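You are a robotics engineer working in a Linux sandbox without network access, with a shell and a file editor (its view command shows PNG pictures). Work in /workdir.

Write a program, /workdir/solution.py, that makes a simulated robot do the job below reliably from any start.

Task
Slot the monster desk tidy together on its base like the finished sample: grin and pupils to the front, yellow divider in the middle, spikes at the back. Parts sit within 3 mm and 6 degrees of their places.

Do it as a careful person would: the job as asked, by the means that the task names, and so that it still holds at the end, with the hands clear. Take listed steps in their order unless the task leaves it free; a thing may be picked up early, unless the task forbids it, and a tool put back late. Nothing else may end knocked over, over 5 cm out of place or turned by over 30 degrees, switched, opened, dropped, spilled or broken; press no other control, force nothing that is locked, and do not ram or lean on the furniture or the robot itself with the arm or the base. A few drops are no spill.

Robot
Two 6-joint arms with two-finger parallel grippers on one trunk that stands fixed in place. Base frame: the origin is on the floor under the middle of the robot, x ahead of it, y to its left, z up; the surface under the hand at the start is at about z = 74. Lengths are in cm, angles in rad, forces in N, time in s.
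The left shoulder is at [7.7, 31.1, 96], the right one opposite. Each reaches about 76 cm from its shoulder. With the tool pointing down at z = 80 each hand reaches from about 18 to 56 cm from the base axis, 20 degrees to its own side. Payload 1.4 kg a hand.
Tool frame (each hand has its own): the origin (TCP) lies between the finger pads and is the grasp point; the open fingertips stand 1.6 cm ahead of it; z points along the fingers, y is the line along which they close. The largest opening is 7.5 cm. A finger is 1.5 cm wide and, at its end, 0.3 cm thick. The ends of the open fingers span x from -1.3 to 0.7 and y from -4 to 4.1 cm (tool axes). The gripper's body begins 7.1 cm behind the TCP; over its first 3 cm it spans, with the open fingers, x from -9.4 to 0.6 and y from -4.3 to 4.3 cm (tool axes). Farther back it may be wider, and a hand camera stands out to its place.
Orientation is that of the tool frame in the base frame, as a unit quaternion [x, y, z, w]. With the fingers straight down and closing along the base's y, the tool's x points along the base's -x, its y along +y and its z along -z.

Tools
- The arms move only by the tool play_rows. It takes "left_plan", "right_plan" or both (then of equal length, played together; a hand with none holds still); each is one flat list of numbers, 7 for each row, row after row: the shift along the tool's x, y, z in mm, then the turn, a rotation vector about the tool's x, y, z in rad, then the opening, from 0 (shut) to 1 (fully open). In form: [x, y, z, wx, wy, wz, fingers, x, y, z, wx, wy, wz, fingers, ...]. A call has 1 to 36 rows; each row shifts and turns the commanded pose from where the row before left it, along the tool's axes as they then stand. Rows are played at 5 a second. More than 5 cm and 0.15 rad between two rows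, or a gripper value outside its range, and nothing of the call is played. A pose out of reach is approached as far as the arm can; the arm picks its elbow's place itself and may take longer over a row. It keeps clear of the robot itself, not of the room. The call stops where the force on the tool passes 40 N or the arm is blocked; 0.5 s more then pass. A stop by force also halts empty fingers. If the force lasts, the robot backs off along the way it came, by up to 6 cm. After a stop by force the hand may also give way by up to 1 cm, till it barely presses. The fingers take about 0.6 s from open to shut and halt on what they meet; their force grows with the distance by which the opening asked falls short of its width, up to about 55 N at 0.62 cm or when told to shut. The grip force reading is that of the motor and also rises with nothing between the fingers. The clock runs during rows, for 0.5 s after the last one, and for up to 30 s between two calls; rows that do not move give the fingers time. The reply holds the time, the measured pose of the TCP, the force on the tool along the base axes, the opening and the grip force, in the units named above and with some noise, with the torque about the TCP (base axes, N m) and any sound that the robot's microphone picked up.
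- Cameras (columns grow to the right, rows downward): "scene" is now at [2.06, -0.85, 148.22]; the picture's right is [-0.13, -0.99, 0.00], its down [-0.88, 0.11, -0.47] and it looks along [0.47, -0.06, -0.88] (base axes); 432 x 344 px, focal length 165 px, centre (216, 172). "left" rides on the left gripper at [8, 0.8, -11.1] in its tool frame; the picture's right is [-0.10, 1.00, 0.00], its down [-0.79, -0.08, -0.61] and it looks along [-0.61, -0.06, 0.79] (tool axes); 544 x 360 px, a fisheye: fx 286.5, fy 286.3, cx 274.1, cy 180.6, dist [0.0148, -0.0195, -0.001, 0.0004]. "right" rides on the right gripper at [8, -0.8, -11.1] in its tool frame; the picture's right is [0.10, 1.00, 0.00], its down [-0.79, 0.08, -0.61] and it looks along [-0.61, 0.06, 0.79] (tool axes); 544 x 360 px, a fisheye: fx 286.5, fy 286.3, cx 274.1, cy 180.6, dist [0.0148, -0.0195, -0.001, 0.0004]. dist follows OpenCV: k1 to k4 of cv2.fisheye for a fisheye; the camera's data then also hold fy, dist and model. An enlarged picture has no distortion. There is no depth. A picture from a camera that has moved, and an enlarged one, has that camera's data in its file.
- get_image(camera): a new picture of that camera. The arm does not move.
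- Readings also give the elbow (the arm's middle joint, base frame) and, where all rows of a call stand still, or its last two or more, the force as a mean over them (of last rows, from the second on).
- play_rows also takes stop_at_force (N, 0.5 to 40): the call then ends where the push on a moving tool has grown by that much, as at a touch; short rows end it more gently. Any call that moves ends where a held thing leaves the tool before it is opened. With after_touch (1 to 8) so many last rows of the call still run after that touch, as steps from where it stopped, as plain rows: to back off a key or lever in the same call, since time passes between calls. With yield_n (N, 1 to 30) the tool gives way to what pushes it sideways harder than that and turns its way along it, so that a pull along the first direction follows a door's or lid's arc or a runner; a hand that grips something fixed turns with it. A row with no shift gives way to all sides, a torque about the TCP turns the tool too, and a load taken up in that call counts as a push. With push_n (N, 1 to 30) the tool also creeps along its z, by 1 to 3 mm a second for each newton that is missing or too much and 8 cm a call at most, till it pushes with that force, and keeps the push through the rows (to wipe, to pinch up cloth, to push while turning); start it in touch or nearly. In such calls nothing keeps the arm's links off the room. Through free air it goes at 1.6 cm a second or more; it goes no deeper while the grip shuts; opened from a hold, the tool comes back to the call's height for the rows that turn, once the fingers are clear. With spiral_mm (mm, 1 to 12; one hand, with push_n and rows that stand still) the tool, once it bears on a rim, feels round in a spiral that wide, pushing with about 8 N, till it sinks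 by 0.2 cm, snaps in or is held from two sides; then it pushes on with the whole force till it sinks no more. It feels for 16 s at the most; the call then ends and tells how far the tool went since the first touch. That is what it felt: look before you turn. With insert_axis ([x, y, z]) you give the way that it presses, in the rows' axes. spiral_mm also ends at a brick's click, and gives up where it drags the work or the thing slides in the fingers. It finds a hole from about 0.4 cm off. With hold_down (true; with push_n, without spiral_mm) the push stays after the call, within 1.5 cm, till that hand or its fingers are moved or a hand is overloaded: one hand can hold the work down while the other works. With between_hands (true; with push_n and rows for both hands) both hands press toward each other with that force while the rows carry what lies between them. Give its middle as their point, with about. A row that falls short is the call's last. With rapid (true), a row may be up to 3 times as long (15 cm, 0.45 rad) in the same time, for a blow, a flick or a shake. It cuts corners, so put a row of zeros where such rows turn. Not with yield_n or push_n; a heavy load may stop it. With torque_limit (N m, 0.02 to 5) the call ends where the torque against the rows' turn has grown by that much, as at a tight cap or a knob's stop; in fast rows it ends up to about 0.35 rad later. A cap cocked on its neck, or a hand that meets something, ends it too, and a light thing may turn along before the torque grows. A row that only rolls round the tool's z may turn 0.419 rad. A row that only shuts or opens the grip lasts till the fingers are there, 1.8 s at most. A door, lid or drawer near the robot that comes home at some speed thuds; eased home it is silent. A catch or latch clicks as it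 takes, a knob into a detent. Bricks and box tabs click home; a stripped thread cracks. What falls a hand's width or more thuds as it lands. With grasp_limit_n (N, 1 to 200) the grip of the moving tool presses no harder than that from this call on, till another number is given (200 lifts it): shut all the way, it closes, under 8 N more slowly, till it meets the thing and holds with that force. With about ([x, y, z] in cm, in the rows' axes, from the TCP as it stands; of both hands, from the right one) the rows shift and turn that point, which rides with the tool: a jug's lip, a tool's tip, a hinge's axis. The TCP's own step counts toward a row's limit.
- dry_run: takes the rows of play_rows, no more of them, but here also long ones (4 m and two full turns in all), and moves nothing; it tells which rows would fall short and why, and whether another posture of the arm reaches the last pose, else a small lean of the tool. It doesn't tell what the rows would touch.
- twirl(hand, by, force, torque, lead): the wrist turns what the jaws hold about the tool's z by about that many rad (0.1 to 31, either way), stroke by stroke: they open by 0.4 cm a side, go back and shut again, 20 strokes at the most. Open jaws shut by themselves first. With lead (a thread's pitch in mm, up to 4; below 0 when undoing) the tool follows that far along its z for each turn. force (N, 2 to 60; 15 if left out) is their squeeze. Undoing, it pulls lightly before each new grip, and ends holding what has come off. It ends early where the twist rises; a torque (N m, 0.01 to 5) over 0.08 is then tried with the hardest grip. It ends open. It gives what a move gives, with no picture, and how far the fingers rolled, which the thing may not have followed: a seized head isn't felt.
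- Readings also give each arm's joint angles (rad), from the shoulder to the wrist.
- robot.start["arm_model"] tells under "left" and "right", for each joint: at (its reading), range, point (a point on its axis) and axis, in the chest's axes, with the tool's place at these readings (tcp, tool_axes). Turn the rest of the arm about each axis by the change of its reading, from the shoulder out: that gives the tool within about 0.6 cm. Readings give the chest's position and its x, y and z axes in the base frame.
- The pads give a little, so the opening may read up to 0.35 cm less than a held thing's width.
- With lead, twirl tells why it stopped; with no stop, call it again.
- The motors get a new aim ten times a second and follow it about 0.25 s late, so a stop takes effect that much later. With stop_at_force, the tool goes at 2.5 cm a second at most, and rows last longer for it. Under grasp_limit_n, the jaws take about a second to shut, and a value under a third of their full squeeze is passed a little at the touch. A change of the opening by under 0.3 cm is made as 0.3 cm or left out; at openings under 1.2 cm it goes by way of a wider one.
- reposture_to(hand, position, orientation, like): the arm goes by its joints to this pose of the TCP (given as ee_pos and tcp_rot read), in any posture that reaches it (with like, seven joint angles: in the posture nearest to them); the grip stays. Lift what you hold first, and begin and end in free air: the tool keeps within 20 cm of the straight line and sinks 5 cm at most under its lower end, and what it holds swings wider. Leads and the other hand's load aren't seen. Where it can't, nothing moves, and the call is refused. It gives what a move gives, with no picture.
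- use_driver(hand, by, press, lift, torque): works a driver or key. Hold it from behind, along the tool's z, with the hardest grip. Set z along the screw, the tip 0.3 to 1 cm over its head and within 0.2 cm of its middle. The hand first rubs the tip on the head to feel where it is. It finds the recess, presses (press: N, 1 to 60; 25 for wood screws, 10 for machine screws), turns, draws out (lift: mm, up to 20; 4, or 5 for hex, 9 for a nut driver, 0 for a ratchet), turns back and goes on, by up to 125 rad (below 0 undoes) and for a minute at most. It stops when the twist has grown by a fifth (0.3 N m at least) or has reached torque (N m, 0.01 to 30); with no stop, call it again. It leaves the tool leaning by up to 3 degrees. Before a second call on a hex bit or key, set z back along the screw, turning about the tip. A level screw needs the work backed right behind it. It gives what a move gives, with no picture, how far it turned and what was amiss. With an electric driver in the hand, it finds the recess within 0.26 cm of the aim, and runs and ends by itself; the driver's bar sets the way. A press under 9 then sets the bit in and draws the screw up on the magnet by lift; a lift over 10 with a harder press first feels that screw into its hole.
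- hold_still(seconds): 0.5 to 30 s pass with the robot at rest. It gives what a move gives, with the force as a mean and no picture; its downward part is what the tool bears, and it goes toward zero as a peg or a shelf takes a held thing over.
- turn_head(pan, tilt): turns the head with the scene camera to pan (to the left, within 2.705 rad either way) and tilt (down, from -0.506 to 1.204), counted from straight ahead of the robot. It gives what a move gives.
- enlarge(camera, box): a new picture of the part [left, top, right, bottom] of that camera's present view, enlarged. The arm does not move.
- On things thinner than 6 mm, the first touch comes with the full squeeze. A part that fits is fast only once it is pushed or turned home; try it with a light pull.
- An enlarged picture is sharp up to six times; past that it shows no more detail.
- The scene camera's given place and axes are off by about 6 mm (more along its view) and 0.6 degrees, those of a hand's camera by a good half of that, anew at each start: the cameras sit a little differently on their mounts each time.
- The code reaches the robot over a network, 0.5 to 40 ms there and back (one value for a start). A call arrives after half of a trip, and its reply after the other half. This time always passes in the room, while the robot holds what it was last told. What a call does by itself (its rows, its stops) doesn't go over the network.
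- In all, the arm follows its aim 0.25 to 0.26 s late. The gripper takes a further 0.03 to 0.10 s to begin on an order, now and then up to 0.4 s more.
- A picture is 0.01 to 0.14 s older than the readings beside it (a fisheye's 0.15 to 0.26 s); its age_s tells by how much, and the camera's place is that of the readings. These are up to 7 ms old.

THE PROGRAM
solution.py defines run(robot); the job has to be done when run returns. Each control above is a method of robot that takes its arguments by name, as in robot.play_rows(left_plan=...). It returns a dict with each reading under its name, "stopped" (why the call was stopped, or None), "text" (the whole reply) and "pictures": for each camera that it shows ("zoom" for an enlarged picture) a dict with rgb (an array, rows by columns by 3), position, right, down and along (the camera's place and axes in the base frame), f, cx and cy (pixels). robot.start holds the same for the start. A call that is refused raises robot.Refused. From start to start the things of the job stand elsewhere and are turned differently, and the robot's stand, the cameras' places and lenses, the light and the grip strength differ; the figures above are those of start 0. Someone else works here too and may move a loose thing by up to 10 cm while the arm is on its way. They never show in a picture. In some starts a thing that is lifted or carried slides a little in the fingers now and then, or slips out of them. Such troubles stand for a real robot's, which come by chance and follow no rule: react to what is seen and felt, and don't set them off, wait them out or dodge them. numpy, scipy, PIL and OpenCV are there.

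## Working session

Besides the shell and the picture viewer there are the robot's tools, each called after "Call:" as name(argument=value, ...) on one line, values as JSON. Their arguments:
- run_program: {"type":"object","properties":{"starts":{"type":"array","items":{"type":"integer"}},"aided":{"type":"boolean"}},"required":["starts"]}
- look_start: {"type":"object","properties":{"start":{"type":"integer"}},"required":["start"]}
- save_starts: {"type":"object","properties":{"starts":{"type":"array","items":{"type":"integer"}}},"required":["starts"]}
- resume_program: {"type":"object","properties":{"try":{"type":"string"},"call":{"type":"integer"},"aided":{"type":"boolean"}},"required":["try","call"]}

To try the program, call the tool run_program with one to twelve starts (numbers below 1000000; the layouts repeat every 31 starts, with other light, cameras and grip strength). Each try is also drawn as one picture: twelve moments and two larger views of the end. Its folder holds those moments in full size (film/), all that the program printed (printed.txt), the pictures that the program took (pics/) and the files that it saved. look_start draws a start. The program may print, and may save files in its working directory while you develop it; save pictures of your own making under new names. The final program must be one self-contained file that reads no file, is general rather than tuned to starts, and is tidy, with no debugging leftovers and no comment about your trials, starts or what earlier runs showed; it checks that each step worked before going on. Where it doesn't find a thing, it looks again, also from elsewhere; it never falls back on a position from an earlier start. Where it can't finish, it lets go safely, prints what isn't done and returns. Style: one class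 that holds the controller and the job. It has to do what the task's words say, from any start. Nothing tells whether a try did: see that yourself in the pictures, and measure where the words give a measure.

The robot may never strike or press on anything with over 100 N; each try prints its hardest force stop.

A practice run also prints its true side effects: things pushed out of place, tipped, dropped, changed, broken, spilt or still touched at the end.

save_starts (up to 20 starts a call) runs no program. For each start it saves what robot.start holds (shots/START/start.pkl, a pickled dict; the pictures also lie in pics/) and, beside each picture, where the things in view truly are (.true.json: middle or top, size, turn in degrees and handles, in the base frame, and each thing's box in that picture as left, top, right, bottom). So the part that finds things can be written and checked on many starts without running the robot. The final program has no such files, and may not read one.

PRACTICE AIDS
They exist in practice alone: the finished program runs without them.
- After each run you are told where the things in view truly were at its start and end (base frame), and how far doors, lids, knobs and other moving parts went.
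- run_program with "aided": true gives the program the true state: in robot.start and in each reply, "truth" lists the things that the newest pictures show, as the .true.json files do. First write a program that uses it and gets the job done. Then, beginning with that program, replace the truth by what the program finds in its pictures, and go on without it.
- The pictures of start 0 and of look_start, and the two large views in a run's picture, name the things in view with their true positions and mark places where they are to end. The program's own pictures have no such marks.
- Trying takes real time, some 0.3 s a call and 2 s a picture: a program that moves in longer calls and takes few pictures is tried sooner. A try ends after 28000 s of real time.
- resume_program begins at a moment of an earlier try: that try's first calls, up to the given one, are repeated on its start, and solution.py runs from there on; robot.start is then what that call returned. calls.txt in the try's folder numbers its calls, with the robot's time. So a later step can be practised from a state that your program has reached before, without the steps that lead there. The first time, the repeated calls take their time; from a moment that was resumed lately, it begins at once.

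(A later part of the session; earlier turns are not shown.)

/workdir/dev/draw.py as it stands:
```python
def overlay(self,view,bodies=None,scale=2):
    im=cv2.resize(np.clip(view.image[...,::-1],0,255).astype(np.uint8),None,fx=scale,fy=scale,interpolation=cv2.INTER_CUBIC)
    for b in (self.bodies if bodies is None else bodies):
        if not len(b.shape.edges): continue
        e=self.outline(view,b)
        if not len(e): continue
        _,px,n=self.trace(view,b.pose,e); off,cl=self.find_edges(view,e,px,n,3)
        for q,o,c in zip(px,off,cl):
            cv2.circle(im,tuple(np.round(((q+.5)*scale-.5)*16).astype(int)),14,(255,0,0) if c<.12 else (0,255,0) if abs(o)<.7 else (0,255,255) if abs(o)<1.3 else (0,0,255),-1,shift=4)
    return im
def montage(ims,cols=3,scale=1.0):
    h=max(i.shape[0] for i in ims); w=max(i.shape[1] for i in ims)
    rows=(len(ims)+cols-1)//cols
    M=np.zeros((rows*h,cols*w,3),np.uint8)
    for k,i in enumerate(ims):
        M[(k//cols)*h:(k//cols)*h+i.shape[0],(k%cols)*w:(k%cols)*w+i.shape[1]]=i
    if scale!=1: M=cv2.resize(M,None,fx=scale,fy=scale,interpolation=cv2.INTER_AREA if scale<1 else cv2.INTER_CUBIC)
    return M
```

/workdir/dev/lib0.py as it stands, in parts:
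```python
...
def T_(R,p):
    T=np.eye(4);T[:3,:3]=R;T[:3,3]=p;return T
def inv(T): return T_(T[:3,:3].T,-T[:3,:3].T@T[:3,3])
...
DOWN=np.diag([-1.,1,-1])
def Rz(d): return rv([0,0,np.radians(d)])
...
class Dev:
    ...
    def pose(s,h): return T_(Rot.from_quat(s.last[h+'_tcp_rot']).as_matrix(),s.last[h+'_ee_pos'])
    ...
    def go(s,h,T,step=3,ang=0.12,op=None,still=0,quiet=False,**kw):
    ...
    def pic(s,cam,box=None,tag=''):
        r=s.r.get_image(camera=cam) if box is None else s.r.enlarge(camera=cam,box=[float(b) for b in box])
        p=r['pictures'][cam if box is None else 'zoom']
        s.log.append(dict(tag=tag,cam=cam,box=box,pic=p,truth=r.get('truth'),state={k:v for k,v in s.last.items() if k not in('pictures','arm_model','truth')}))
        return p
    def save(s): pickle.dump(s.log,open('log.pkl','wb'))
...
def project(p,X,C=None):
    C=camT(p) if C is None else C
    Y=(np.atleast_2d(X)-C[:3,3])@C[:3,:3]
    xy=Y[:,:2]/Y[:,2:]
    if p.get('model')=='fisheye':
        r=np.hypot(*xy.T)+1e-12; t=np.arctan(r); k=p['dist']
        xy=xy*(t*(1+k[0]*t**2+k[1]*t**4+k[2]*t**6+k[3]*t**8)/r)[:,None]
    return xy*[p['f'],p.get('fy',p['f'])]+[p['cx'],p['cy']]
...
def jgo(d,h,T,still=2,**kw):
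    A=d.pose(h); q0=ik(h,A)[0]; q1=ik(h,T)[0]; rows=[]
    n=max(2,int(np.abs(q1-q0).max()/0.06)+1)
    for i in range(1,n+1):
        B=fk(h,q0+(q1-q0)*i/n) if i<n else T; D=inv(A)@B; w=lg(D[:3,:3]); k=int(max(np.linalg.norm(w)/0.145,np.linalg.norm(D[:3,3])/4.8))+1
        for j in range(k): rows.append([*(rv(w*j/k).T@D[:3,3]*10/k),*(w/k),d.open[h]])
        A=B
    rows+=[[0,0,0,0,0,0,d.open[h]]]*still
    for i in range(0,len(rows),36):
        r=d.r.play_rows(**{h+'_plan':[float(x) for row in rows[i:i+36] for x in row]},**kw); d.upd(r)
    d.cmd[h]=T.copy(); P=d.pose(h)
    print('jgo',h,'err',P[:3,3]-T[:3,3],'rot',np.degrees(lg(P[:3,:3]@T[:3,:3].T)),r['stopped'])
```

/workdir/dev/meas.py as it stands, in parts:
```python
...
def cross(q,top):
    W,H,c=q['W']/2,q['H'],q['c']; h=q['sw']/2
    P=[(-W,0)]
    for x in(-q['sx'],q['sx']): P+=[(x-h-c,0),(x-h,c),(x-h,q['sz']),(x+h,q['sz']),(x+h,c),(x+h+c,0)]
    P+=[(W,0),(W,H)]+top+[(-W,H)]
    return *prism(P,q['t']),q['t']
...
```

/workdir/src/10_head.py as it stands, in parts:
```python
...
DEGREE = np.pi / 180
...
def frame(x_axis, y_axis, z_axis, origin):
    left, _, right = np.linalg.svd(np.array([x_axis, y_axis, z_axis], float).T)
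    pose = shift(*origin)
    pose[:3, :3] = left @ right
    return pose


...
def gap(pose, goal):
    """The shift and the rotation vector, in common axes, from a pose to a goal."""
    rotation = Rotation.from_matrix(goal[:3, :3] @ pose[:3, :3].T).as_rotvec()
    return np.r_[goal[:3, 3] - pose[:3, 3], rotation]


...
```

View /workdir/v/m.png

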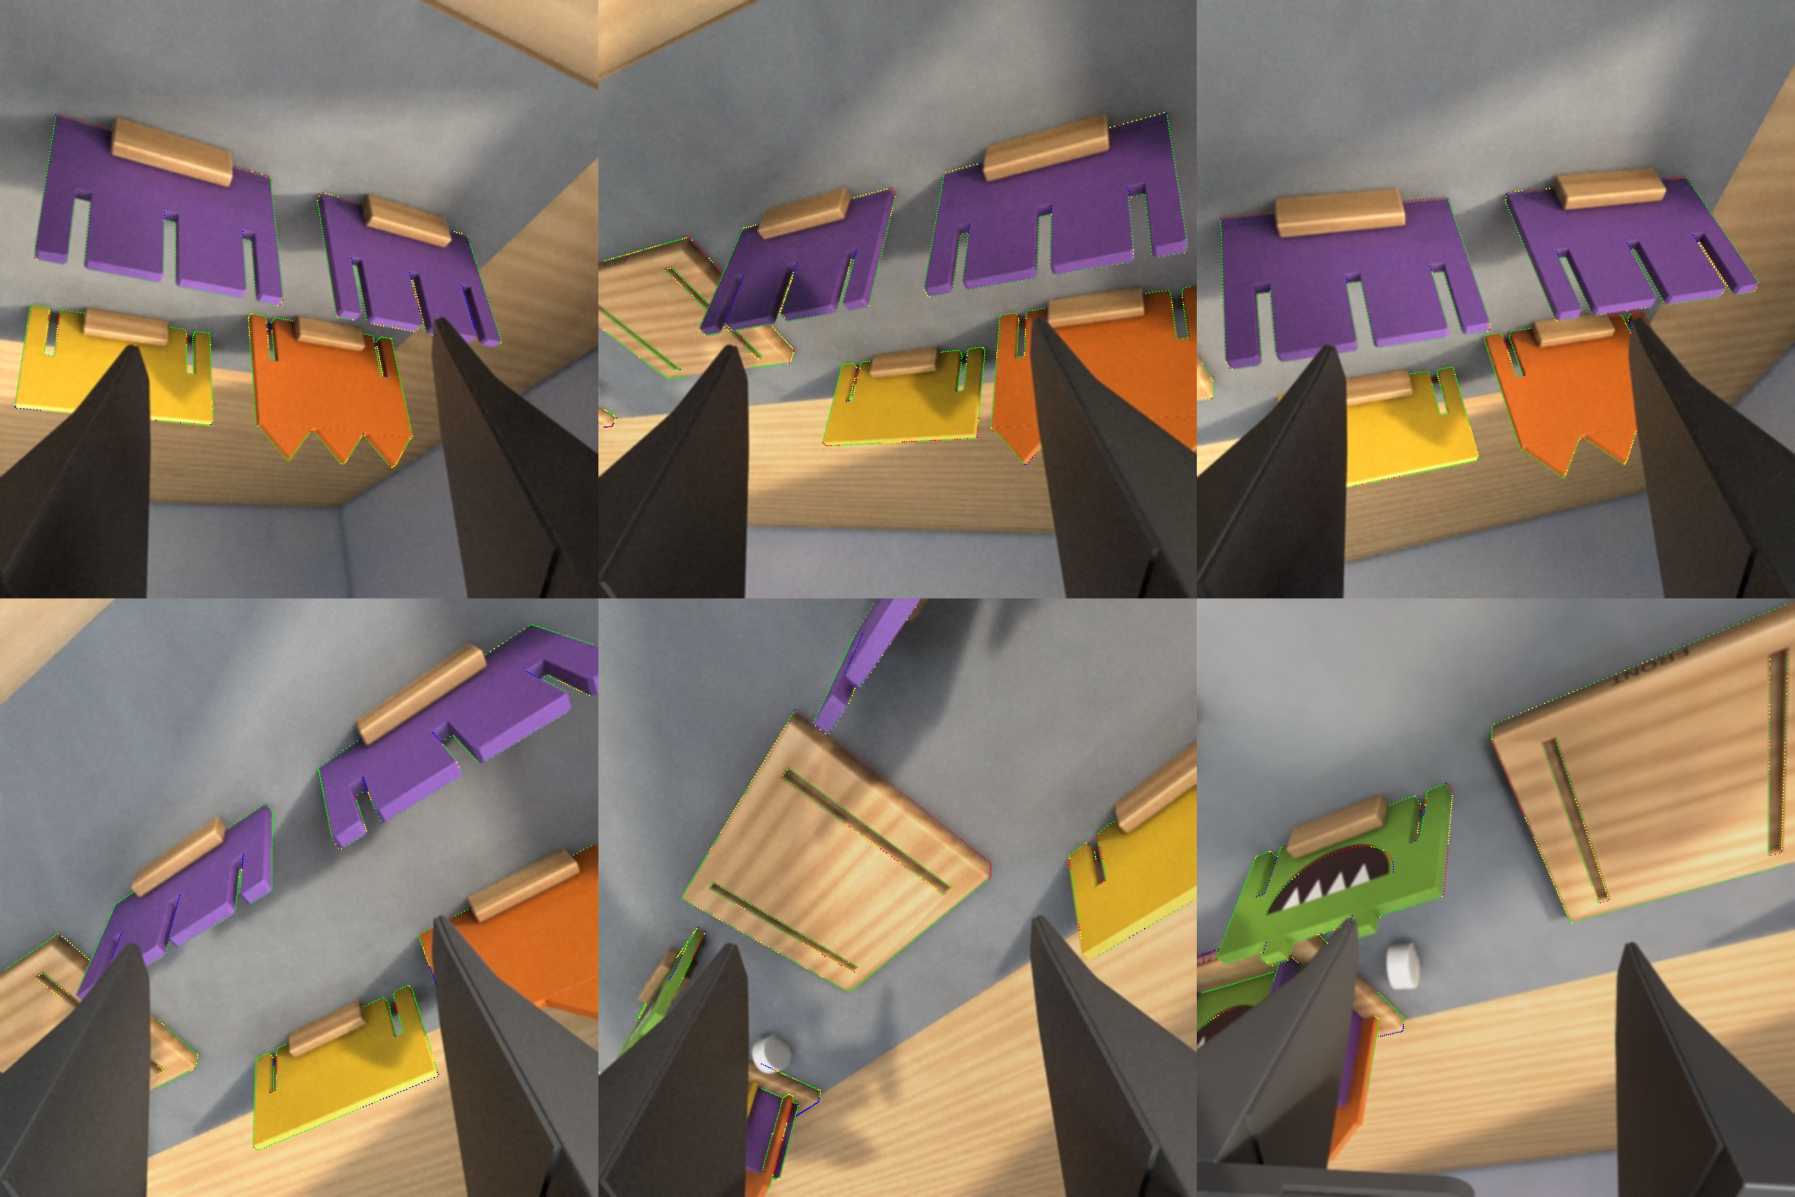

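```bash
cd /workdir; cat > dev/t6.py <<'EOF'
import pickle
exec(open('src/10_head.py').read())
from scipy.optimize import least_squares
np.set_printoptions(precision=2,suppress=True,linewidth=200)
out=pickle.load(open('dev/cal.pkl','rb'))
def chain(h,q):
    s=1 if h=='left' else -1; az=-s*q[0]; rad=np.array([np.cos(az),np.sin(az),0]); lat=np.array([-np.sin(az),np.cos(az),0]); up=np.array([0,0,1.])
    d=lambda a:np.sin(a)*rad+np.cos(a)*up
    S=np.array([6,30*s,96]); P2=S+2*rad; E=P2+26.4*d(q[1]); P5=E+25.22*d(q[1]+q[2]-0.24)
    u=d(q[1]+q[2]+q[3]); W=P5+7.39*u
    sd=s*(q[4]-np.pi/2); z=np.cos(sd)*u+np.sin(sd)*lat; x0=np.cross(lat,u); x=x0*np.cos(q[5])-s*np.cross(z,x0)*np.sin(q[5])
    T=frame(x,np.cross(z,x),z,W+4.4*x+16.63*z)
    pts=np.array([S,P2,E,P5,W,W]); ax=np.array([-s*up,lat,lat,lat,s*np.cross(u,lat),-s*z])
    return T,pts,ax
def torque(h,q):
    T,p,a=chain(h,q)
    ms=[(1,1.2,(p[1]+p[2])/2),(2,0.9,(p[2]+p[3])/2),(3,0.45,(p[3]+p[4])/2),(4,0.35,p[4]+2*T[:3,2]),(5,0.75,p[4]+8*T[:3,2]+1.5*T[:3,0])]
    return np.array([sum(np.cross(c-p[j],[0,0,-9.8*m])@a[j] for k,m,c in ms if k>=j)/100 for j in range(6)])
if __name__=='__main__':
  for k in list(out)[:4]:
    for h in('left','right'):
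        print(k,h)
        for r in out[k]:
            if r['h']!=h or r['tag']!='calz' or r['sup']<0.65: continue
            T,p,a=chain(h,r['q']); g=gap(r['C'],r['V'])
            J=np.c_[np.cross(a,r['C'][:3,3]-p),a].T
            dq=np.linalg.solve(J,g)
            print(' q',r['q'],'tau',torque(h,r['q'])[1:],'dq',dq/DEGREE,'sd',np.sqrt(np.diag(r['spread']))[[0,3]]*[10,57])
EOF
python3 dev/t6.py
```

```text
start0/ left
 q [-0.26 -0.04  2.09  0.95  1.   -1.51] tau [4.72 5.   0.21 0.26 0.01] dq [ 2.2  -0.48  0.69 -1.6   2.84  0.31] sd [0.22 0.03]
 q [ 0.18  0.41  1.47  1.07  1.51 -0.5 ] tau [ 8.29  5.14  0.21 -0.01  0.  ] dq [ 1.45  0.97 -0.58 -0.55  2.53 -1.03] sd [0.32 0.05]
 q [0.24 0.2  1.66 1.19 1.57 0.41] tau [ 6.53  5.    0.06  0.04 -0.  ] dq [ 0.72  0.53  0.2  -1.03  2.35 -1.6 ] sd [0.32 0.06]
 q [ 0.43  0.68  1.11  1.23  1.3  -0.76] tau [10.02  5.06  0.12  0.1  -0.01] dq [ 1.6   1.24 -1.22 -0.39  3.05 -0.62] sd [0.35 0.04]
 q [0.38 0.62 1.18 1.33 1.88 1.41] tau [ 9.51  4.95  0.01 -0.1   0.  ] dq [ 0.34 -0.36  1.36 -1.47  2.26 -1.86] sd [0.36 0.12]
start0/ right
 q [-0.05  0.15  1.79  0.88  1.44  0.06] tau [ 6.47  5.3   0.4   0.09 -0.02] dq [-1.01 -1.61  0.96 -0.71 -0.37 -0.77] sd [0.33 0.06]
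 q [0.49 0.53 1.38 1.15 1.68 0.72] tau [ 8.93  4.98  0.06 -0.    0.  ] dq [-0.31 -1.78  2.13 -1.51 -0.2  -0.13] sd [0.4  0.07]
 q [ 0.03  0.4   1.36  1.25  1.5  -0.49] tau [ 8.1   5.04  0.11 -0.01  0.  ] dq [-0.52 -1.16  0.92 -1.07 -0.24 -0.46] sd [0.39 0.03]
 q [0.04 0.61 1.11 1.39 1.56 0.55] tau [ 9.4   4.89 -0.03  0.06 -0.  ] dq [-0.49 -2.52  3.32 -2.36  0.08 -0.12] sd [0.4  0.07]
start12 left
 q [ 0.64  0.5   1.4   0.92  1.51 -0.17] tau [ 9.13  5.34  0.42  0.02 -0.  ] dq [-0.48  3.09 -4.29  4.52  1.27 -0.54] sd [0.29 0.05]
 q [0.33 0.52 1.27 1.19 1.6  0.3 ] tau [ 9.01  5.11  0.17  0.01 -0.  ] dq [-0.06  3.72 -5.2   4.48  1.13 -0.09] sd [0.28 0.07]
 q [0.38 0.27 1.55 1.25 1.58 0.58] tau [ 7.06  4.96  0.02  0.05 -0.  ] dq [-0.33  3.26 -3.64  3.35  1.25 -0.28] sd [0.36 0.06]
 q [0.41 0.34 1.5  1.29 1.65 1.29] tau [ 7.59  4.93 -0.02  0.05  0.  ] dq [-0.47  2.82 -3.37  3.23  1.25 -0.69] sd [0.32 0.08]
 q [ 0.29 -0.41  2.38  0.65  1.43 -0.63] tau [2.44 5.62 0.73 0.02 0.02] dq [ 0.02  3.43 -1.69  1.55  1.11  0.02] sd [0.28 0.03]
start12 right
 q [0.   0.58 1.26 1.26 1.74 1.05] tau [ 9.27  4.95  0.01 -0.02  0.01] dq [ 0.14  2.54 -3.08  3.22  0.58  2.16] sd [0.28 0.11]
 q [ 0.53  0.69  1.02  1.33  1.6  -0.02] tau [10.01  4.96  0.04 -0.02  0.  ] dq [-0.71  2.93 -4.02  4.01  0.58  1.28] sd [0.48 0.15]
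 q [-0.17  0.27  1.72  0.87  1.39 -0.17] tau [ 7.31  5.2   0.33  0.09 -0.01] dq [ 0.54  2.58 -2.61  2.98  0.49  2.28] sd [0.31 0.07]
 q [0.33 0.41 1.57 1.15 2.13 1.97] tau [ 8.07  4.94  0.06 -0.26 -0.02] dq [-0.54  2.43 -2.3   2.42  0.65  1.24] sd [0.34 0.13]
 q [0.33 0.13 1.85 0.89 1.6  0.24] tau [ 6.24  5.19  0.32  0.01 -0.  ] dq [-0.83  2.52 -2.28  2.8   0.21  1.06] sd [0.33 0.05]
start13 left
 q [0.24 0.47 1.42 1.05 1.57 0.44] tau [ 8.73  5.16  0.23  0.05 -0.01] dq [-0.35  1.1  -1.67  2.05 -0.56 -3.78] sd [0.35 0.07]
 q [-0.17  0.41  1.5   1.19  1.66  1.55] tau [ 8.15  4.98  0.06  0.05 -0.  ] dq [ 0.17  1.24 -1.86  2.11 -1.01 -3.22] sd [0.57 0.23]
 q [-0.28  0.36  1.44  1.28  1.38 -1.68] tau [7.86 5.05 0.1  0.02 0.01] dq [ 0.32  1.43 -2.09  2.23 -1.09 -3.24] sd [0.34 0.04]
 q [-0.17  0.46  1.4   1.23  1.58  0.3 ] tau [ 8.4   4.92 -0.02  0.03 -0.  ] dq [ 0.2   1.17 -1.72  1.94 -0.87 -3.41] sd [0.31 0.06]
 q [0.24 0.21 1.78 1.08 2.07 1.92] tau [ 6.68  4.99  0.14 -0.22 -0.02] dq [-0.05  1.06 -1.14  1.68 -0.49 -3.43] sd [0.25 0.13]
start13 right
 q [0.55 0.29 1.66 0.8  1.9  1.06] tau [ 7.7   5.46  0.57 -0.11 -0.02] dq [ 1.31 -1.47  1.33 -1.8   0.8  -3.07] sd [0.28 0.06]
 q [0.5  0.36 1.66 0.71 1.84 0.8 ] tau [ 8.2   5.4   0.57 -0.09 -0.01] dq [ 1.48 -1.62  1.65 -2.11  0.87 -3.19] sd [0.24 0.06]
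start15 left
 q [0.38 0.69 1.   1.41 1.73 1.7 ] tau [10.    4.98  0.07  0.01 -0.01] dq [ 0.87  1.42 -1.94  1.37  3.53  1.48] sd [0.3  0.13]
 q [ 0.08  0.55  1.24  1.28  1.22 -1.81] tau [9.18 5.09 0.15 0.12 0.02] dq [ 1.45  0.29  0.17 -0.21  3.24  1.98] sd [0.47 0.09]
 q [ 0.13  0.17  1.86  0.72  1.31 -0.51] tau [ 6.68  5.36  0.53  0.11 -0.  ] dq [ 1.59  0.61 -0.26  0.09  3.76  1.98] sd [0.27 0.04]
start15 right
 q [-0.09  0.75  0.98  1.17  1.52  0.29] tau [10.59  5.21  0.28  0.06 -0.01] dq [-0.55 -0.17  1.03 -1.22 -0.35  1.69] sd [0.25 0.07]
 q [ 0.15  0.45  1.45  0.96  1.42 -0.3 ] tau [ 8.69  5.28  0.36  0.07 -0.01] dq [-0.34 -0.14  0.78 -1.03 -0.23  1.87] sd [0.41 0.06]
 q [0.39 0.2  1.84 0.65 1.79 0.95] tau [ 7.04  5.44  0.64 -0.05 -0.03] dq [-0.94 -0.57  1.36 -1.5  -0.84  1.21] sd [0.33 0.05]
 q [0.32 0.85 0.82 1.41 1.72 1.62] tau [10.92  4.99  0.1   0.01 -0.01] dq [-0.58 -2.55  5.45 -3.78 -0.66  1.22] sd [0.42 0.07]
 q [ 0.2   0.51  1.31  1.05  1.46 -0.8 ] tau [ 9.16  5.3   0.35 -0.01  0.01] dq [-0.2  -0.05  0.2  -0.41 -0.08  2.01] sd [0.43 0.09]
```

```bash
cd /workdir; cat > dev/t7.py <<'EOF'
exec(open('dev/t6.py').read().split("if __name__")[0])
def design(h,r,mode):
    T,p,a=chain(h,r['q']); c=r['C'][:3,3]
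    J=np.c_[np.cross(a,c-p),a].T
    Rc=r['C'][:3,:3]; M=np.kron(np.eye(2),Rc)
    cols=[J,M]; pri=[np.array([1,1,1,2,2,2])*DEGREE,[.25,.25,.25,.006,.006,.006]]
    tau=torque(h,r['q'])
    if 's' in mode: cols.append(J*tau); pri.append(np.array([.01,.15,.15,1,1,1])*DEGREE)
    if 'g' in mode: cols.append(J*(r['q']-[0.2,.4,1.4,1.1,1.57,0])); pri.append(np.array([1]*6)*DEGREE)
    if 'b' in mode: cols.append(np.c_[np.eye(6)[:,:3],np.r_[np.cross(np.eye(3),c-[0,0,96]).T,np.eye(3)]]); pri.append([.4,.4,.4,.01,.01,.01])
    if 'k' in mode: cols.append(J*np.tanh(tau/0.05)); pri.append(np.array([.01,.01,.01,.5,.5,.5])*DEGREE)
    if 'w' in mode: cols.append(J*np.sin(r['q'])); pri.append(np.array([1]*6)*DEGREE);cols.append(J*np.cos(r['q'])); pri.append(np.array([1]*6)*DEGREE)
    return np.hstack(cols),np.concatenate(pri)
for mode in('','s','g','b','k','w','sb','gb','sgbk'):
    E=[];P=[]
    for k in out:
        for h in('left','right'):
            rs=[r for r in out[k] if r['h']==h and r['tag']=='cal' and r['sup']>0.6 and r['spots']>300]
            if len(rs)<7: continue
            A=[design(h,r,mode)[0] for r in rs]; pri=design(h,rs[0],mode)[1]; b=[gap(r['C'],r['V']) for r in rs]
            W=[np.linalg.inv(r['spread']*6+np.diag([.03]*3+[.001]*3)**2) for r in rs]
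            def sol(ix): return np.linalg.solve(np.diag(pri**-2.)+sum(A[i].T@W[i]@A[i] for i in ix),sum(A[i].T@W[i]@b[i] for i in ix))
            for i in range(len(rs)):
                e=b[i]-A[i]@sol([j for j in range(len(rs)) if j!=i])
                lever=rs[i]['T'][:3,3]-rs[i]['C'][:3,3]
                E.append(np.r_[(e[:3]+np.cross(e[3:],lever))*10,e[3:]/DEGREE])
            P.append(sol(range(len(rs))))
    E=np.array(E);P=np.array(P); print(repr(mode),'loo rms',np.sqrt((E**2).mean(0)),'median',np.median(abs(E),0))
    if mode in('','s','g','b'):
        print('   mean',P.mean(0)*57.3); print('   sd  ',P.std(0)*57.3)
EOF
python3 dev/t7.py
```

```text
'' loo rms [1.71 2.37 1.86 0.37 0.43 0.16] median [0.84 1.3  0.79 0.17 0.19 0.13]
   mean [-0.09  0.39 -0.22  0.49  0.27 -0.17  2.27  8.24  3.93  0.16 -0.   -0.02]
   sd   [ 0.65  0.96  0.96  1.41  1.43  2.35 13.06 15.02 25.68  0.41  0.17  0.23]
's' loo rms [1.32 2.12 1.5  0.32 0.38 0.16] median [0.7  1.15 0.6  0.15 0.18 0.13]
   mean [-0.09  0.22 -0.66  0.69  0.24 -0.18  3.08  2.93  9.45  0.13 -0.03 -0.04  0.    0.01  0.04  0.53 -0.17 -0.11]
   sd   [ 0.63  2.2   1.76  1.81  1.49  2.37 13.61 12.79 24.24  0.32  0.16  0.24  0.    0.1   0.09  0.75  1.96  0.51]
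'g' loo rms [1.08 1.26 1.46 0.29 0.36 0.26] median [0.57 0.75 0.56 0.13 0.17 0.14]
   mean [-0.05  0.52 -0.53  0.77  0.27 -0.15  2.99  3.42  4.78  0.03 -0.03 -0.04 -0.67 -0.14 -0.17 -0.53 -0.23 -0.05]
   sd   [ 0.64  1.6   1.82  1.89  1.47  2.35 12.95 10.61 20.68  0.35  0.14  0.22  0.65  0.6   0.43  0.59  0.69  0.16]
'b' loo rms [0.75 1.01 1.1  0.22 0.22 0.15] median [0.46 0.73 0.47 0.1  0.12 0.12]
   mean [ -0.19   0.39   0.6    0.41   0.15  -0.02   3.74   8.07  -0.34   0.12  -0.04  -0.05  14.48  -2.67 -16.38  -0.05  -0.76  -0.14]
   sd   [ 0.56  0.38  0.53  1.57  1.52  2.43 12.31 13.06 22.47  0.24  0.15  0.19 32.93 10.54 20.73  0.27  0.45  0.5 ]
'k' loo rms [1.47 2.27 1.88 0.37 0.41 0.17] median [0.77 1.18 0.8  0.17 0.19 0.14]
'w' loo rms [1.08 1.19 1.43 0.29 0.35 0.27] median [0.57 0.76 0.55 0.13 0.17 0.16]
'sb' loo rms [0.74 0.93 1.01 0.2  0.23 0.15] median [0.44 0.64 0.41 0.08 0.13 0.12]
'gb' loo rms [0.71 0.91 1.01 0.21 0.22 0.16] median [0.42 0.65 0.4  0.09 0.13 0.1 ]
'sgbk' loo rms [0.71 0.94 1.   0.21 0.22 0.16] median [0.42 0.66 0.38 0.08 0.12 0.11]
```

```bash
cd /workdir
python3 - <<'EOF'
import pickle,numpy as np
L=pickle.load(open('runs/009_start0/log.pkl','rb'))
for e in L[:12]:
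    p=e['pic']; print(e['tag'],e['cam'],e['box'],p['rgb'].shape,p['f'],p['cx'],p['cy'],p['position'],p['along'],p.get('age_s'))
print(e['state']); print(e['truth']); print(p.keys())
EOF
cat dev/e4.py
```

```text
scene scene None (344, 432, 3) 164.9 216.0 172.0 [2.3400e+00 1.0000e-02 1.4843e+02] [ 4.975e-01  8.000e-04 -8.675e-01] 0.027
tile scene [np.float64(246.07976821717878), np.float64(136.45286043528233), np.float64(331.8277682171788), np.float64(205.05126043528236)] (344, 432, 3) 827.1 -149.8 178.0 [2.3400e+00 1.0000e-02 1.4843e+02] [ 4.975e-01  8.000e-04 -8.675e-01] 0.024
tile scene [np.float64(197.54067921846863), np.float64(136.38551595559), np.float64(283.28867921846864), np.float64(204.98391595559002)] (344, 432, 3) 827.1 93.6 178.5 [2.3400e+00 1.0000e-02 1.4843e+02] [ 4.975e-01  8.000e-04 -8.675e-01] 0.031
tile scene [np.float64(149.0243792929252), np.float64(136.31820309409042), np.float64(234.7723792929252), np.float64(204.91660309409045)] (344, 432, 3) 827.1 336.9 179.0 [2.3400e+00 1.0000e-02 1.4843e+02] [ 4.975e-01  8.000e-04 -8.675e-01] 0.017
tile scene [np.float64(100.53085239513092), np.float64(136.25092182852183), np.float64(186.2788523951309), np.float64(204.84932182852185)] (344, 432, 3) 828.3 580.6 179.3 [2.3400e+00 1.0000e-02 1.4843e+02] [ 4.975e-01  8.000e-04 -8.675e-01] 0.014
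cal left None (360, 544, 3) 286.5 274.1 180.6 [31.32 44.35 97.68] [ 0.2599 -0.9051 -0.3364] 0.232
calz left [144, 10, 404, 270] (544, 544, 3) 484.4 272.0 366.3 [31.32 44.35 97.68] [ 0.2599 -0.9051 -0.3364] 0.239
cal left None (360, 544, 3) 286.5 274.1 180.6 [40.4  43.83 97.67] [ 0.3166 -0.8836 -0.345 ] 0.22
cal left None (360, 544, 3) 286.5 274.1 180.6 [ 39.34  16.02 101.85] [ 0.32   -0.6714 -0.6686] 0.218
cal left None (360, 544, 3) 286.5 274.1 180.6 [ 36.46  30.79 103.41] [ 0.563  -0.5012 -0.6572] 0.23
calz left [144, 10, 404, 270] (544, 544, 3) 484.4 272.0 366.3 [ 36.46  30.79 103.41] [ 0.563  -0.5012 -0.6572] 0.227
cal left None (360, 544, 3) 286.5 274.1 180.6 [ 27.6   25.03 102.28] [ 0.6733 -0.2508 -0.6955] 0.23
{'stopped': None, 'text': "t: 22.0\nleft_ee_pos: [36.6, 21.68, 92.36]\nleft_tcp_rot: [0.152, 0.986, 0.004, 0.074]\nleft_wrist_force: [1.4, 0.0, 0.1]\nleft_mean force: [1.58, -0.17, -0.07]\nleft_wrist_torque: [-0.03, 0.03, -0.01]\nleft_grip_width: 7.51\nleft_gripper_force: 0.1\nleft_joint angles: [0.283, 0.222, 0.0, 1.787, 0.986, 1.597, -0.026]\nleft_elbow: [13.52, 27.81, 121.81]\nright_ee_pos: [19.94, -41.99, 96.9]\nright_tcp_rot: [0.002, 1.0, -0.001, -0.003]\nright_wrist_force: [0.6, 0.5, 0.5]\nright_mean force: [0.39, 0.22, 0.14]\nright_wrist_torque: [-0.01, 0.02, -0.03]\nright_grip_width: 7.51\nright_gripper_force: 0.0\nright_joint angles: [-0.576, -0.197, 0.0, 2.047, 1.297, 1.576, -0.571]\nright_elbow: [3.3, -28.31, 121.89]\nleft joints allow a turn about the tool's z of: [2.094, -2.094]\nchest position: [0.02, -0.01, 96.0]\nchest axes: [[1.0, 0.0, 0.0], [0.0, 1.0, 0.0], [0.0, 0.0, 1.0]]\nhead pan, tilt: [0.002, 1.051]", 't': 22.0, 'left_ee_pos': [36.6, 21.68, 92.36], 'left_tcp_rot': [0.152, 0.986, 0.004, 0.074], 'left_wrist_force': [1.4, 0.0, 0.1], 'left_wrist_torque':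 [-0.03, 0.03, -0.01], 'left_grip_width': 7.51, 'left_gripper_force': 0.1, 'left_joint angles': [0.283, 0.222, 0.0, 1.787, 0.986, 1.597, -0.026], 'left_elbow': [13.52, 27.81, 121.81], 'right_ee_pos': [19.94, -41.99, 96.9], 'right_tcp_rot': [0.002, 1.0, -0.001, -0.003], 'right_wrist_force': [0.6, 0.5, 0.5], 'right_wrist_torque': [-0.01, 0.02, -0.03], 'right_grip_width': 7.51, 'right_gripper_force': 0.0, 'right_joint angles': [-0.576, -0.197, 0.0, 2.047, 1.297, 1.576, -0.571], 'right_elbow': [3.3, -28.31, 121.89], 'chest position': [0.02, -0.01, 96.0], 'chest axes': [[1.0, 0.0, 0.0], [0.0, 1.0, 0.0], [0.0, 0.0, 1.0]], 'head pan, tilt': [0.002, 1.051], 'left_mean force': [1.58, -0.17, -0.07], 'right_mean force': [0.39, 0.22, 0.14], "left joints allow a turn about the tool's z of": [2.094, -2.094], "right joints allow a turn about the tool's z of": [2.967, -1.571]}
[{'name': 'side panel', 'centre': [39.5, 14.5, 79.2], 'size': [11.2, 0.6, 8.7], 'yaw': -90.0, 'tilt': 0, 'foot_top_z': [74.9, 83.6]}, {'name': 'side panel', 'centre': [39.5, 29.0, 79.2], 'size': [11.2, 0.6, 8.7], 'yaw': -90.0, 'tilt': 0, 'foot_top_z': [74.9, 83.6]}, {'name': 'spiked panel', 'centre': [52.0, 30.0, 80.9], 'size': [13.2, 0.6, 12.0], 'yaw': -90.0, 'tilt': 0, 'foot_top_z': [74.9, 86.9]}, {'name': 'divider panel', 'centre': [55.5, 14.5, 78.9], 'size': [13.2, 0.6, 8.0], 'yaw': -90.0, 'tilt': 0, 'foot_top_z': [74.9, 82.9]}, {'name': 'face panel', 'centre': [41.0, -20.5, 79.5], 'size': [13.2, 0.6, 9.2], 'yaw': -90.0, 'tilt': 0, 'foot_top_z': [74.9, 84.1]}, {'name': 'wooden eye', 'centre': [31.0, -39.4, 76.4], 'size': [3.4, 1.6, 3.0], 'yaw': -152.0, 'tilt': 0, 'foot_top_z': [74.9, 77.9]}, {'name': 'wooden eye', 'centre': [46.9, -17.8, 76.4], 'size': [3.4, 1.6, 3.0], 'yaw': 0.0, 'tilt': 0, 'foot_top_z': [74.9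, 77.9]}, {'name': 'desk tidy project board', 'centre': [44.5, -3.0, 75.4], 'size': [82.0, 32.0, 2.9], 'yaw': -90.0, 'tilt': 0, 'foot_top_z': [74.0, 76.9]}, {'name': 'desk tidy base', 'centre': [45.5, -3.0, 75.6], 'size': [15.0, 13.6, 1.4], 'yaw': -90.0, 'tilt': 0, 'foot_top_z': [74.9, 76.3]}, {'name': 'finished desk tidy', 'centre': [53.3, -35.5, 81.6], 'size': [15.0, 13.6, 13.4], 'yaw': -90.0, 'tilt': 0, 'foot_top_z': [74.9, 88.3]}, {'name': 'red jumper', 'centre': [48.3, -69.9, 76.7], 'corners': [[39.0, -68.1, 76.5], [53.2, -81.4, 75.2], [58.0, -73.3, 74.1], [43.9, -58.7, 75.0]], 'top_z': 83.2, 'own_corners': [[49.2, -60.6, 74.5], [53.5, -81.1, 74.2], [47.2, -72.0, 74.1], [46.0, -70.7, 74.1]], 'lies_open': 0.15, 'neck': [55.5, -72.4, 74.2]}]
dict_keys(['position', 'right', 'down', 'along', 'f', 'cx', 'cy', 'fy', 'dist', 'model', 'age_s', 'rgb'])
def run(robot):
    d=Dev(robot); rng=np.random.default_rng(int(robot.start['left_ee_pos'][0]*100))
    f=[t for t in robot.start['truth'] if t['name']=='face panel'][0]; B=np.array(f['centre'])+[4.5,17.5,-4.6]
    park={h:T_(DOWN,[20,42*s,97]) for h,s in(('left',1),('right',-1))}
    for h in park: jgo(d,h,park[h])
    d.upd(robot.turn_head(pan=0.0,tilt=1.05))
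    p=d.pic('scene',tag='scene')
    for y in(-36,-12,12,36):
        c=project(p,[B[0]-2,y,78])[0]; w=p['f']*0.26; d.pic('scene',[c[0]-w,c[1]-w*0.8,c[0]+w,c[1]+w*0.8],tag='tile')
    for h in park:
        n=0
        for _ in range(3000):
            tg=B+([[-6,24,4],[0,6,2],[3,24,4]] if h=='left' else [[-2,-9,3],[0,0,2],[2,-24,5]])[rng.integers(3)]
            al=rng.uniform(0,55); R=Rz(rng.uniform(-110,110))@Ry(-al)@DOWN@Rz(rng.uniform(-30,30))
            C=R@mount(h)[:3,:3]; v=C@np.array([0,-0.3,0.95]); T=T_(C,tg-v*rng.uniform(24,32))@inv(mount(h))
            if margin(h,T)<0.08 or T[2,3]<92 or abs(T[1,3])>45 or T[0,3]<22: continue
            q0=ik(h,d.pose(h))[0]; q1=ik(h,T)[0]
            if min(fk(h,q0+(q1-q0)*t)[2,3] for t in np.linspace(0,1,15))<91.9: continue
            if abs((T@[-4.4,0,-24,1])[1])>48: continue
            jgo(d,h,T); d.pic(h,tag='cal'); 
            if n%3==0: d.pic(h,[144,10,404,270],tag='calz')
            n+=1
            if n>=14: break
        jgo(d,h,park[h])
    d.save()
```

```bash
cd /workdir; cat > dev/e5.py <<'EOF'
def run(robot):
    d=Dev(robot)
    for h,s in(('left',1),('right',-1)):
        jgo(d,h,T_(Rz(0)@DOWN,[30,22*s,97]))
        for op in(1,0.5,0.1):
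            d.go(h,d.cmd[h],op=op,still=4,quiet=True)
            p=d.pic(h,[94,0,454,360],tag='wide')
            for k in(-1,1):
                c=project(p,d.pose(h)[:3,:3]@[0,k*op*3.75,0.8]+d.pose(h)[:3,3])
                fe=d.pic(h,tag='fe') if k<0 else fe
                c=project(fe,d.pose(h)[:3,:3]@[0,k*op*3.75,0.6]+d.pose(h)[:3,3])[0]
                if op>0.2 or k<0: d.pic(h,[c[0]-40,c[1]-35,c[0]+40,c[1]+45],tag='tip')
    d.save()
EOF
sed -i "s/^    print('jgo'/    if 0: print('jgo'/" dev/lib0.py; cat dev/lib0.py dev/e5.py > solution.py
```

```text
(no output)
```

Call:
run_program(starts=[1,2,9,18,25,5,8,10], aided=true)

```text
start 1: the program ran to its end; ended at 14 s after 30 calls; force stops 0; side effects: none; picture: runs/010_start1/film.png
truly, at the start (base frame, cm): side panel middle [39.5, 14.5, 79.2], turned -90.0 degrees; side panel middle [39.5, 29.0, 79.2], turned -90.0 degrees; spiked panel middle [52.0, 30.0, 80.9], turned -90.0 degrees; divider panel middle [55.5, 14.5, 78.9], turned -90.0 degrees; face panel middle [41.0, -20.5, 79.5], turned -90.0 degrees; wooden eye middle [35.6, -38.8, 76.4], turned -65.0 degrees; wooden eye middle [55.1, -19.3, 76.4], turned 51.0 degrees; desk tidy base middle [45.5, -3.0, 75.6], turned -90.0 degrees; desk tidy project board middle [44.5, -3.0, 75.4], turned -90.0 degrees; finished desk tidy middle [53.3, -35.5, 81.6], turned -90.0 degrees
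truly, at the end (base frame, cm): side panel middle [39.5, 14.5, 79.2], turned -90.0 degrees; side panel middle [39.5, 29.0, 79.2], turned -90.0 degrees; spiked panel middle [52.0, 30.0, 80.9], turned -90.0 degrees; divider panel middle [55.5, 14.5, 78.9], turned -90.0 degrees; face panel middle [41.0, -20.5, 79.5], turned -90.0 degrees; wooden eye middle [35.6, -38.8, 76.4], turned -65.0 degrees; wooden eye middle [55.1, -19.3, 76.4], turned 51.0 degrees; desk tidy base middle [45.5, -3.0, 75.6], turned -90.0 degrees; finished desk tidy middle [53.3, -35.5, 81.6], turned -90.0 degrees; desk tidy project board middle [44.5, -3.0, 75.4], turned -90.0 degrees

start 2: the program ran to its end; ended at 19 s after 30 calls; force stops 0; side effects: none; picture: runs/010_start2/film.png
truly, at the start (base frame, cm): side panel middle [39.5, 14.5, 79.2], turned -90.0 degrees; side panel middle [39.5, 29.0, 79.2], turned -90.0 degrees; spiked panel middle [52.0, 30.0, 80.9], turned -90.0 degrees; divider panel middle [55.5, 14.5, 78.9], turned -90.0 degrees; face panel middle [41.0, -20.5, 79.5], turned -90.0 degrees; wooden eye middle [49.9, -15.7, 76.4], turned 85.0 degrees; wooden eye middle [33.6, -13.4, 76.4], turned 159.0 degrees; finished desk tidy middle [53.3, -35.5, 81.6], turned -90.0 degrees; red jumper middle [48.3, -69.9, 76.7], its own corners (two of the hem, then the upper outer ends) [[49.2, -60.6, 74.5], [53.6, -81.1, 74.2], [47.3, -72.0, 74.1], [46.1, -70.7, 74.1]], the middle of its top edge [55.5, -72.3, 74.2], 15% lying open
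truly, at the end (base frame, cm): side panel middle [39.5, 14.5, 79.2], turned -90.0 degrees; side panel middle [39.5, 29.0, 79.2], turned -90.0 degrees; spiked panel middle [52.0, 30.0, 80.9], turned -90.0 degrees; divider panel middle [55.5, 14.5, 78.9], turned -90.0 degrees; face panel middle [41.0, -20.5, 79.5], turned -90.0 degrees; wooden eye middle [49.9, -15.7, 76.4], turned 85.0 degrees; wooden eye middle [33.6, -13.4, 76.4], turned 159.0 degrees; finished desk tidy middle [53.3, -35.5, 81.6], turned -90.0 degrees; desk tidy base middle [45.5, -3.0, 75.6], turned -90.0 degrees; desk tidy project board middle [44.5, -3.0, 75.4], turned -90.0 degrees

start 9: the program ran to its end; ended at 15 s after 30 calls; force stops 0; side effects: none; picture: runs/010_start9/film.png
truly, at the start (base frame, cm): side panel middle [39.5, 14.5, 79.2], turned -90.0 degrees; side panel middle [39.5, 29.0, 79.2], turned -90.0 degrees; spiked panel middle [52.0, 30.0, 80.9], turned -90.0 degrees; divider panel middle [55.5, 14.5, 78.9], turned -90.0 degrees; face panel middle [41.0, -20.5, 79.5], turned -90.0 degrees; wooden eye middle [33.7, -34.3, 76.4], turned 91.0 degrees; wooden eye middle [39.8, -41.6, 76.4], turned 87.0 degrees; desk tidy project board middle [44.5, -3.0, 75.4], turned -90.0 degrees; desk tidy base middle [45.5, -3.0, 75.6], turned -90.0 degrees; finished desk tidy middle [53.3, -35.5, 81.6], turned -90.0 degrees
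truly, at the end (base frame, cm): side panel middle [39.5, 14.5, 79.2], turned -90.0 degrees; side panel middle [39.5, 29.0, 79.2], turned -90.0 degrees; spiked panel middle [52.0, 30.0, 80.9], turned -90.0 degrees; divider panel middle [55.5, 14.5, 78.9], turned -90.0 degrees; face panel middle [41.0, -20.5, 79.5], turned -90.0 degrees; wooden eye middle [33.7, -34.3, 76.4], turned 91.0 degrees; wooden eye middle [39.8, -41.6, 76.4], turned 87.0 degrees; finished desk tidy middle [53.3, -35.5, 81.6], turned -90.0 degrees; desk tidy base middle [45.5, -3.0, 75.6], turned -90.0 degrees; desk tidy project board middle [44.5, -3.0, 75.4], turned -90.0 degrees

start 18: the program ran to its end; ended at 17 s after 30 calls; force stops 0; side effects: none; picture: runs/010_start18/film.png
truly, at the start (base frame, cm): side panel middle [39.5, 14.5, 79.2], turned -90.0 degrees; side panel middle [39.5, 29.0, 79.2], turned -90.0 degrees; spiked panel middle [52.0, 30.0, 80.9], turned -90.0 degrees; divider panel middle [55.5, 14.5, 78.9], turned -90.0 degrees; face panel middle [41.0, -20.5, 79.5], turned -90.0 degrees; wooden eye middle [25.6, -44.8, 74.8], turned 120.0 degrees; wooden eye middle [33.3, -13.3, 76.4], turned -123.0 degrees; desk tidy base middle [45.5, -3.0, 75.6], turned -90.0 degrees; desk tidy project board middle [44.5, -3.0, 75.4], turned -90.0 degrees; finished desk tidy middle [53.3, -35.5, 81.6], turned -90.0 degrees
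truly, at the end (base frame, cm): side panel middle [39.5, 14.5, 79.2], turned -90.0 degrees; side panel middle [39.5, 29.0, 79.2], turned -90.0 degrees; spiked panel middle [52.0, 30.0, 80.9], turned -90.0 degrees; divider panel middle [55.5, 14.5, 78.9], turned -90.0 degrees; face panel middle [41.0, -20.5, 79.5], turned -90.0 degrees; wooden eye middle [25.6, -44.8, 74.8], turned 120.0 degrees; wooden eye middle [33.3, -13.3, 76.4], turned -123.0 degrees; finished desk tidy middle [53.3, -35.5, 81.6], turned -90.0 degrees; desk tidy base middle [45.5, -3.0, 75.6], turned -90.0 degrees; desk tidy project board middle [44.5, -3.0, 75.4], turned -90.0 degrees

start 25: the program ran to its end; ended at 19 s after 30 calls; force stops 0; side effects: none; picture: runs/010_start25/film.png
truly, at the start (base frame, cm): side panel middle [39.5, 14.5, 79.2], turned -90.0 degrees; side panel middle [39.5, 29.0, 79.2], turned -90.0 degrees; spiked panel middle [52.0, 30.0, 80.9], turned -90.0 degrees; divider panel middle [55.5, 14.5, 78.9], turned -90.0 degrees; face panel middle [41.0, -20.5, 79.5], turned -90.0 degrees; wooden eye middle [54.0, -19.2, 76.4], turned -97.0 degrees; wooden eye middle [34.6, -9.0, 76.4], turned -106.0 degrees; finished desk tidy middle [53.3, -35.5, 81.6], turned -90.0 degrees; red jumper middle [48.3, -69.9, 76.7], its own corners (two of the hem, then the upper outer ends) [[49.2, -60.6, 74.5], [53.5, -81.1, 74.2], [47.2, -72.0, 74.1], [46.0, -70.7, 74.1]], the middle of its top edge [55.5, -72.4, 74.2], 15% lying open
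truly, at the end (base frame, cm): side panel middle [39.5, 14.5, 79.2], turned -90.0 degrees; side panel middle [39.5, 29.0, 79.2], turned -90.0 degrees; spiked panel middle [52.0, 30.0, 80.9], turned -90.0 degrees; divider panel middle [55.5, 14.5, 78.9], turned -90.0 degrees; face panel middle [41.0, -20.5, 79.5], turned -90.0 degrees; wooden eye middle [54.0, -19.2, 76.4], turned -97.0 degrees; wooden eye middle [34.6, -9.0, 76.4], turned -106.0 degrees; desk tidy base middle [45.5, -3.0, 75.6], turned -90.0 degrees; finished desk tidy middle [53.3, -35.5, 81.6], turned -90.0 degrees; desk tidy project board middle [44.5, -3.0, 75.4], turned -90.0 degrees

start 5: the program ran to its end; ended at 14 s after 30 calls; force stops 0; side effects: none; picture: runs/010_start5/film.png
truly, at the start (base frame, cm): side panel middle [39.5, 9.5, 79.2], turned -90.0 degrees; side panel middle [39.5, 24.0, 79.2], turned -90.0 degrees; spiked panel middle [52.0, 25.0, 80.9], turned -90.0 degrees; divider panel middle [55.5, 9.5, 78.9], turned -90.0 degrees; face panel middle [41.0, -25.5, 79.5], turned -90.0 degrees; wooden eye middle [29.1, -43.8, 76.4], turned 18.0 degrees; wooden eye middle [31.0, -26.3, 76.4], turned 121.0 degrees; desk tidy base middle [45.5, -8.0, 75.6], turned -90.0 degrees; desk tidy project board middle [44.5, -8.0, 75.4], turned -90.0 degrees; finished desk tidy middle [53.3, -40.5, 81.6], turned -90.0 degrees
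truly, at the end (base frame, cm): side panel middle [39.5, 9.5, 79.2], turned -90.0 degrees; side panel middle [39.5, 24.0, 79.2], turned -90.0 degrees; spiked panel middle [52.0, 25.0, 80.9], turned -90.0 degrees; divider panel middle [55.5, 9.5, 78.9], turned -90.0 degrees; face panel middle [41.0, -25.5, 79.5], turned -90.0 degrees; wooden eye middle [29.1, -43.8, 76.4], turned 18.0 degrees; wooden eye middle [31.0, -26.3, 76.4], turned 121.0 degrees; desk tidy base middle [45.5, -8.0, 75.6], turned -90.0 degrees; desk tidy project board middle [44.5, -8.0, 75.4], turned -90.0 degrees; finished desk tidy middle [53.3, -40.5, 81.6], turned -90.0 degrees

start 8: the program ran to its end; ended at 16 s after 30 calls; force stops 0; side effects: none; picture: runs/010_start8/film.png
truly, at the start (base frame, cm): side panel middle [39.5, 19.5, 79.2], turned -90.0 degrees; side panel middle [39.5, 34.0, 79.2], turned -90.0 degrees; spiked panel middle [52.0, 35.0, 80.9], turned -90.0 degrees; divider panel middle [55.5, 19.5, 78.9], turned -90.0 degrees; face panel middle [41.0, -15.5, 79.5], turned -90.0 degrees; wooden eye middle [40.0, -38.8, 76.4], turned -91.0 degrees; wooden eye middle [49.0, -15.7, 76.4], turned -130.0 degrees; desk tidy base middle [45.5, 2.0, 75.6], turned -90.0 degrees; desk tidy project board middle [44.5, 2.0, 75.4], turned -90.0 degrees; finished desk tidy middle [53.3, -30.5, 81.6], turned -90.0 degrees; red jumper middle [48.3, -64.9, 76.7], its own corners (two of the hem, then the upper outer ends) [[49.2, -55.6, 74.5], [53.6, -76.1, 74.2], [47.3, -67.0, 74.1], [46.1, -65.7, 74.1]], the middle of its top edge [55.5, -67.3, 74.2], 15% lying open
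truly, at the end (base frame, cm): side panel middle [39.5, 19.5, 79.2], turned -90.0 degrees; side panel middle [39.5, 34.0, 79.2], turned -90.0 degrees; spiked panel middle [52.0, 35.0, 80.9], turned -90.0 degrees; divider panel middle [55.5, 19.5, 78.9], turned -90.0 degrees; face panel middle [41.0, -15.5, 79.5], turned -90.0 degrees; wooden eye middle [40.0, -38.8, 76.4], turned -91.0 degrees; wooden eye middle [49.0, -15.7, 76.4], turned -130.0 degrees; finished desk tidy middle [53.3, -30.5, 81.6], turned -90.0 degrees; desk tidy project board middle [44.5, 2.0, 75.4], turned -90.0 degrees; desk tidy base middle [45.5, 2.0, 75.6], turned -90.0 degrees

start 10: the program ran to its end; ended at 16 s after 30 calls; force stops 0; side effects: none; picture: runs/010_start10/film.png
truly, at the start (base frame, cm): side panel middle [44.5, 14.5, 79.2], turned -90.0 degrees; side panel middle [44.5, 29.0, 79.2], turned -90.0 degrees; spiked panel middle [57.0, 30.0, 80.9], turned -90.0 degrees; divider panel middle [60.5, 14.5, 78.9], turned -90.0 degrees; face panel middle [46.0, -20.5, 79.5], turned -90.0 degrees; wooden eye middle [61.2, -9.5, 76.4], turned 130.0 degrees; wooden eye middle [48.6, -43.8, 76.4], turned 110.0 degrees; desk tidy base middle [50.5, -3.0, 75.6], turned -90.0 degrees; desk tidy project board middle [49.5, -3.0, 75.4], turned -90.0 degrees; finished desk tidy middle [58.3, -35.5, 81.6], turned -90.0 degrees
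truly, at the end (base frame, cm): side panel middle [44.5, 14.5, 79.2], turned -90.0 degrees; side panel middle [44.5, 29.0, 79.2], turned -90.0 degrees; spiked panel middle [57.0, 30.0, 80.9], turned -90.0 degrees; divider panel middle [60.5, 14.5, 78.9], turned -90.0 degrees; face panel middle [46.0, -20.5, 79.5], turned -90.0 degrees; wooden eye middle [61.2, -9.5, 76.4], turned 130.0 degrees; wooden eye middle [48.6, -43.8, 76.4], turned 110.0 degrees; desk tidy base middle [50.5, -3.0, 75.6], turned -90.0 degrees; desk tidy project board middle [49.5, -3.0, 75.4], turned -90.0 degrees; finished desk tidy middle [58.3, -35.5, 81.6], turned -90.0 degrees
```

```bash
cd /workdir; cat > dev/t8.py <<'EOF'
import pickle,cv2,numpy as np
exec(open('dev/draw.py').read())
L=pickle.load(open('runs/010_start1/log.pkl','rb'))
ims=[e['pic']['rgb'][...,::-1] for e in L if e['tag'] in('wide','tip') and e['cam']=='left']
ims=[(255*(i/255.)**0.6).astype(np.uint8) for i in ims]
cv2.imwrite('v/m.png',montage(ims,4,0.75))
print([(e['tag'],e['state']['left_grip_width']) for e in L if e['cam']=='left' and e['tag']=='wide'])
EOF
python3 dev/t8.py
```

```text
[('wide', 7.5), ('wide', 3.79), ('wide', 0.8)]
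```

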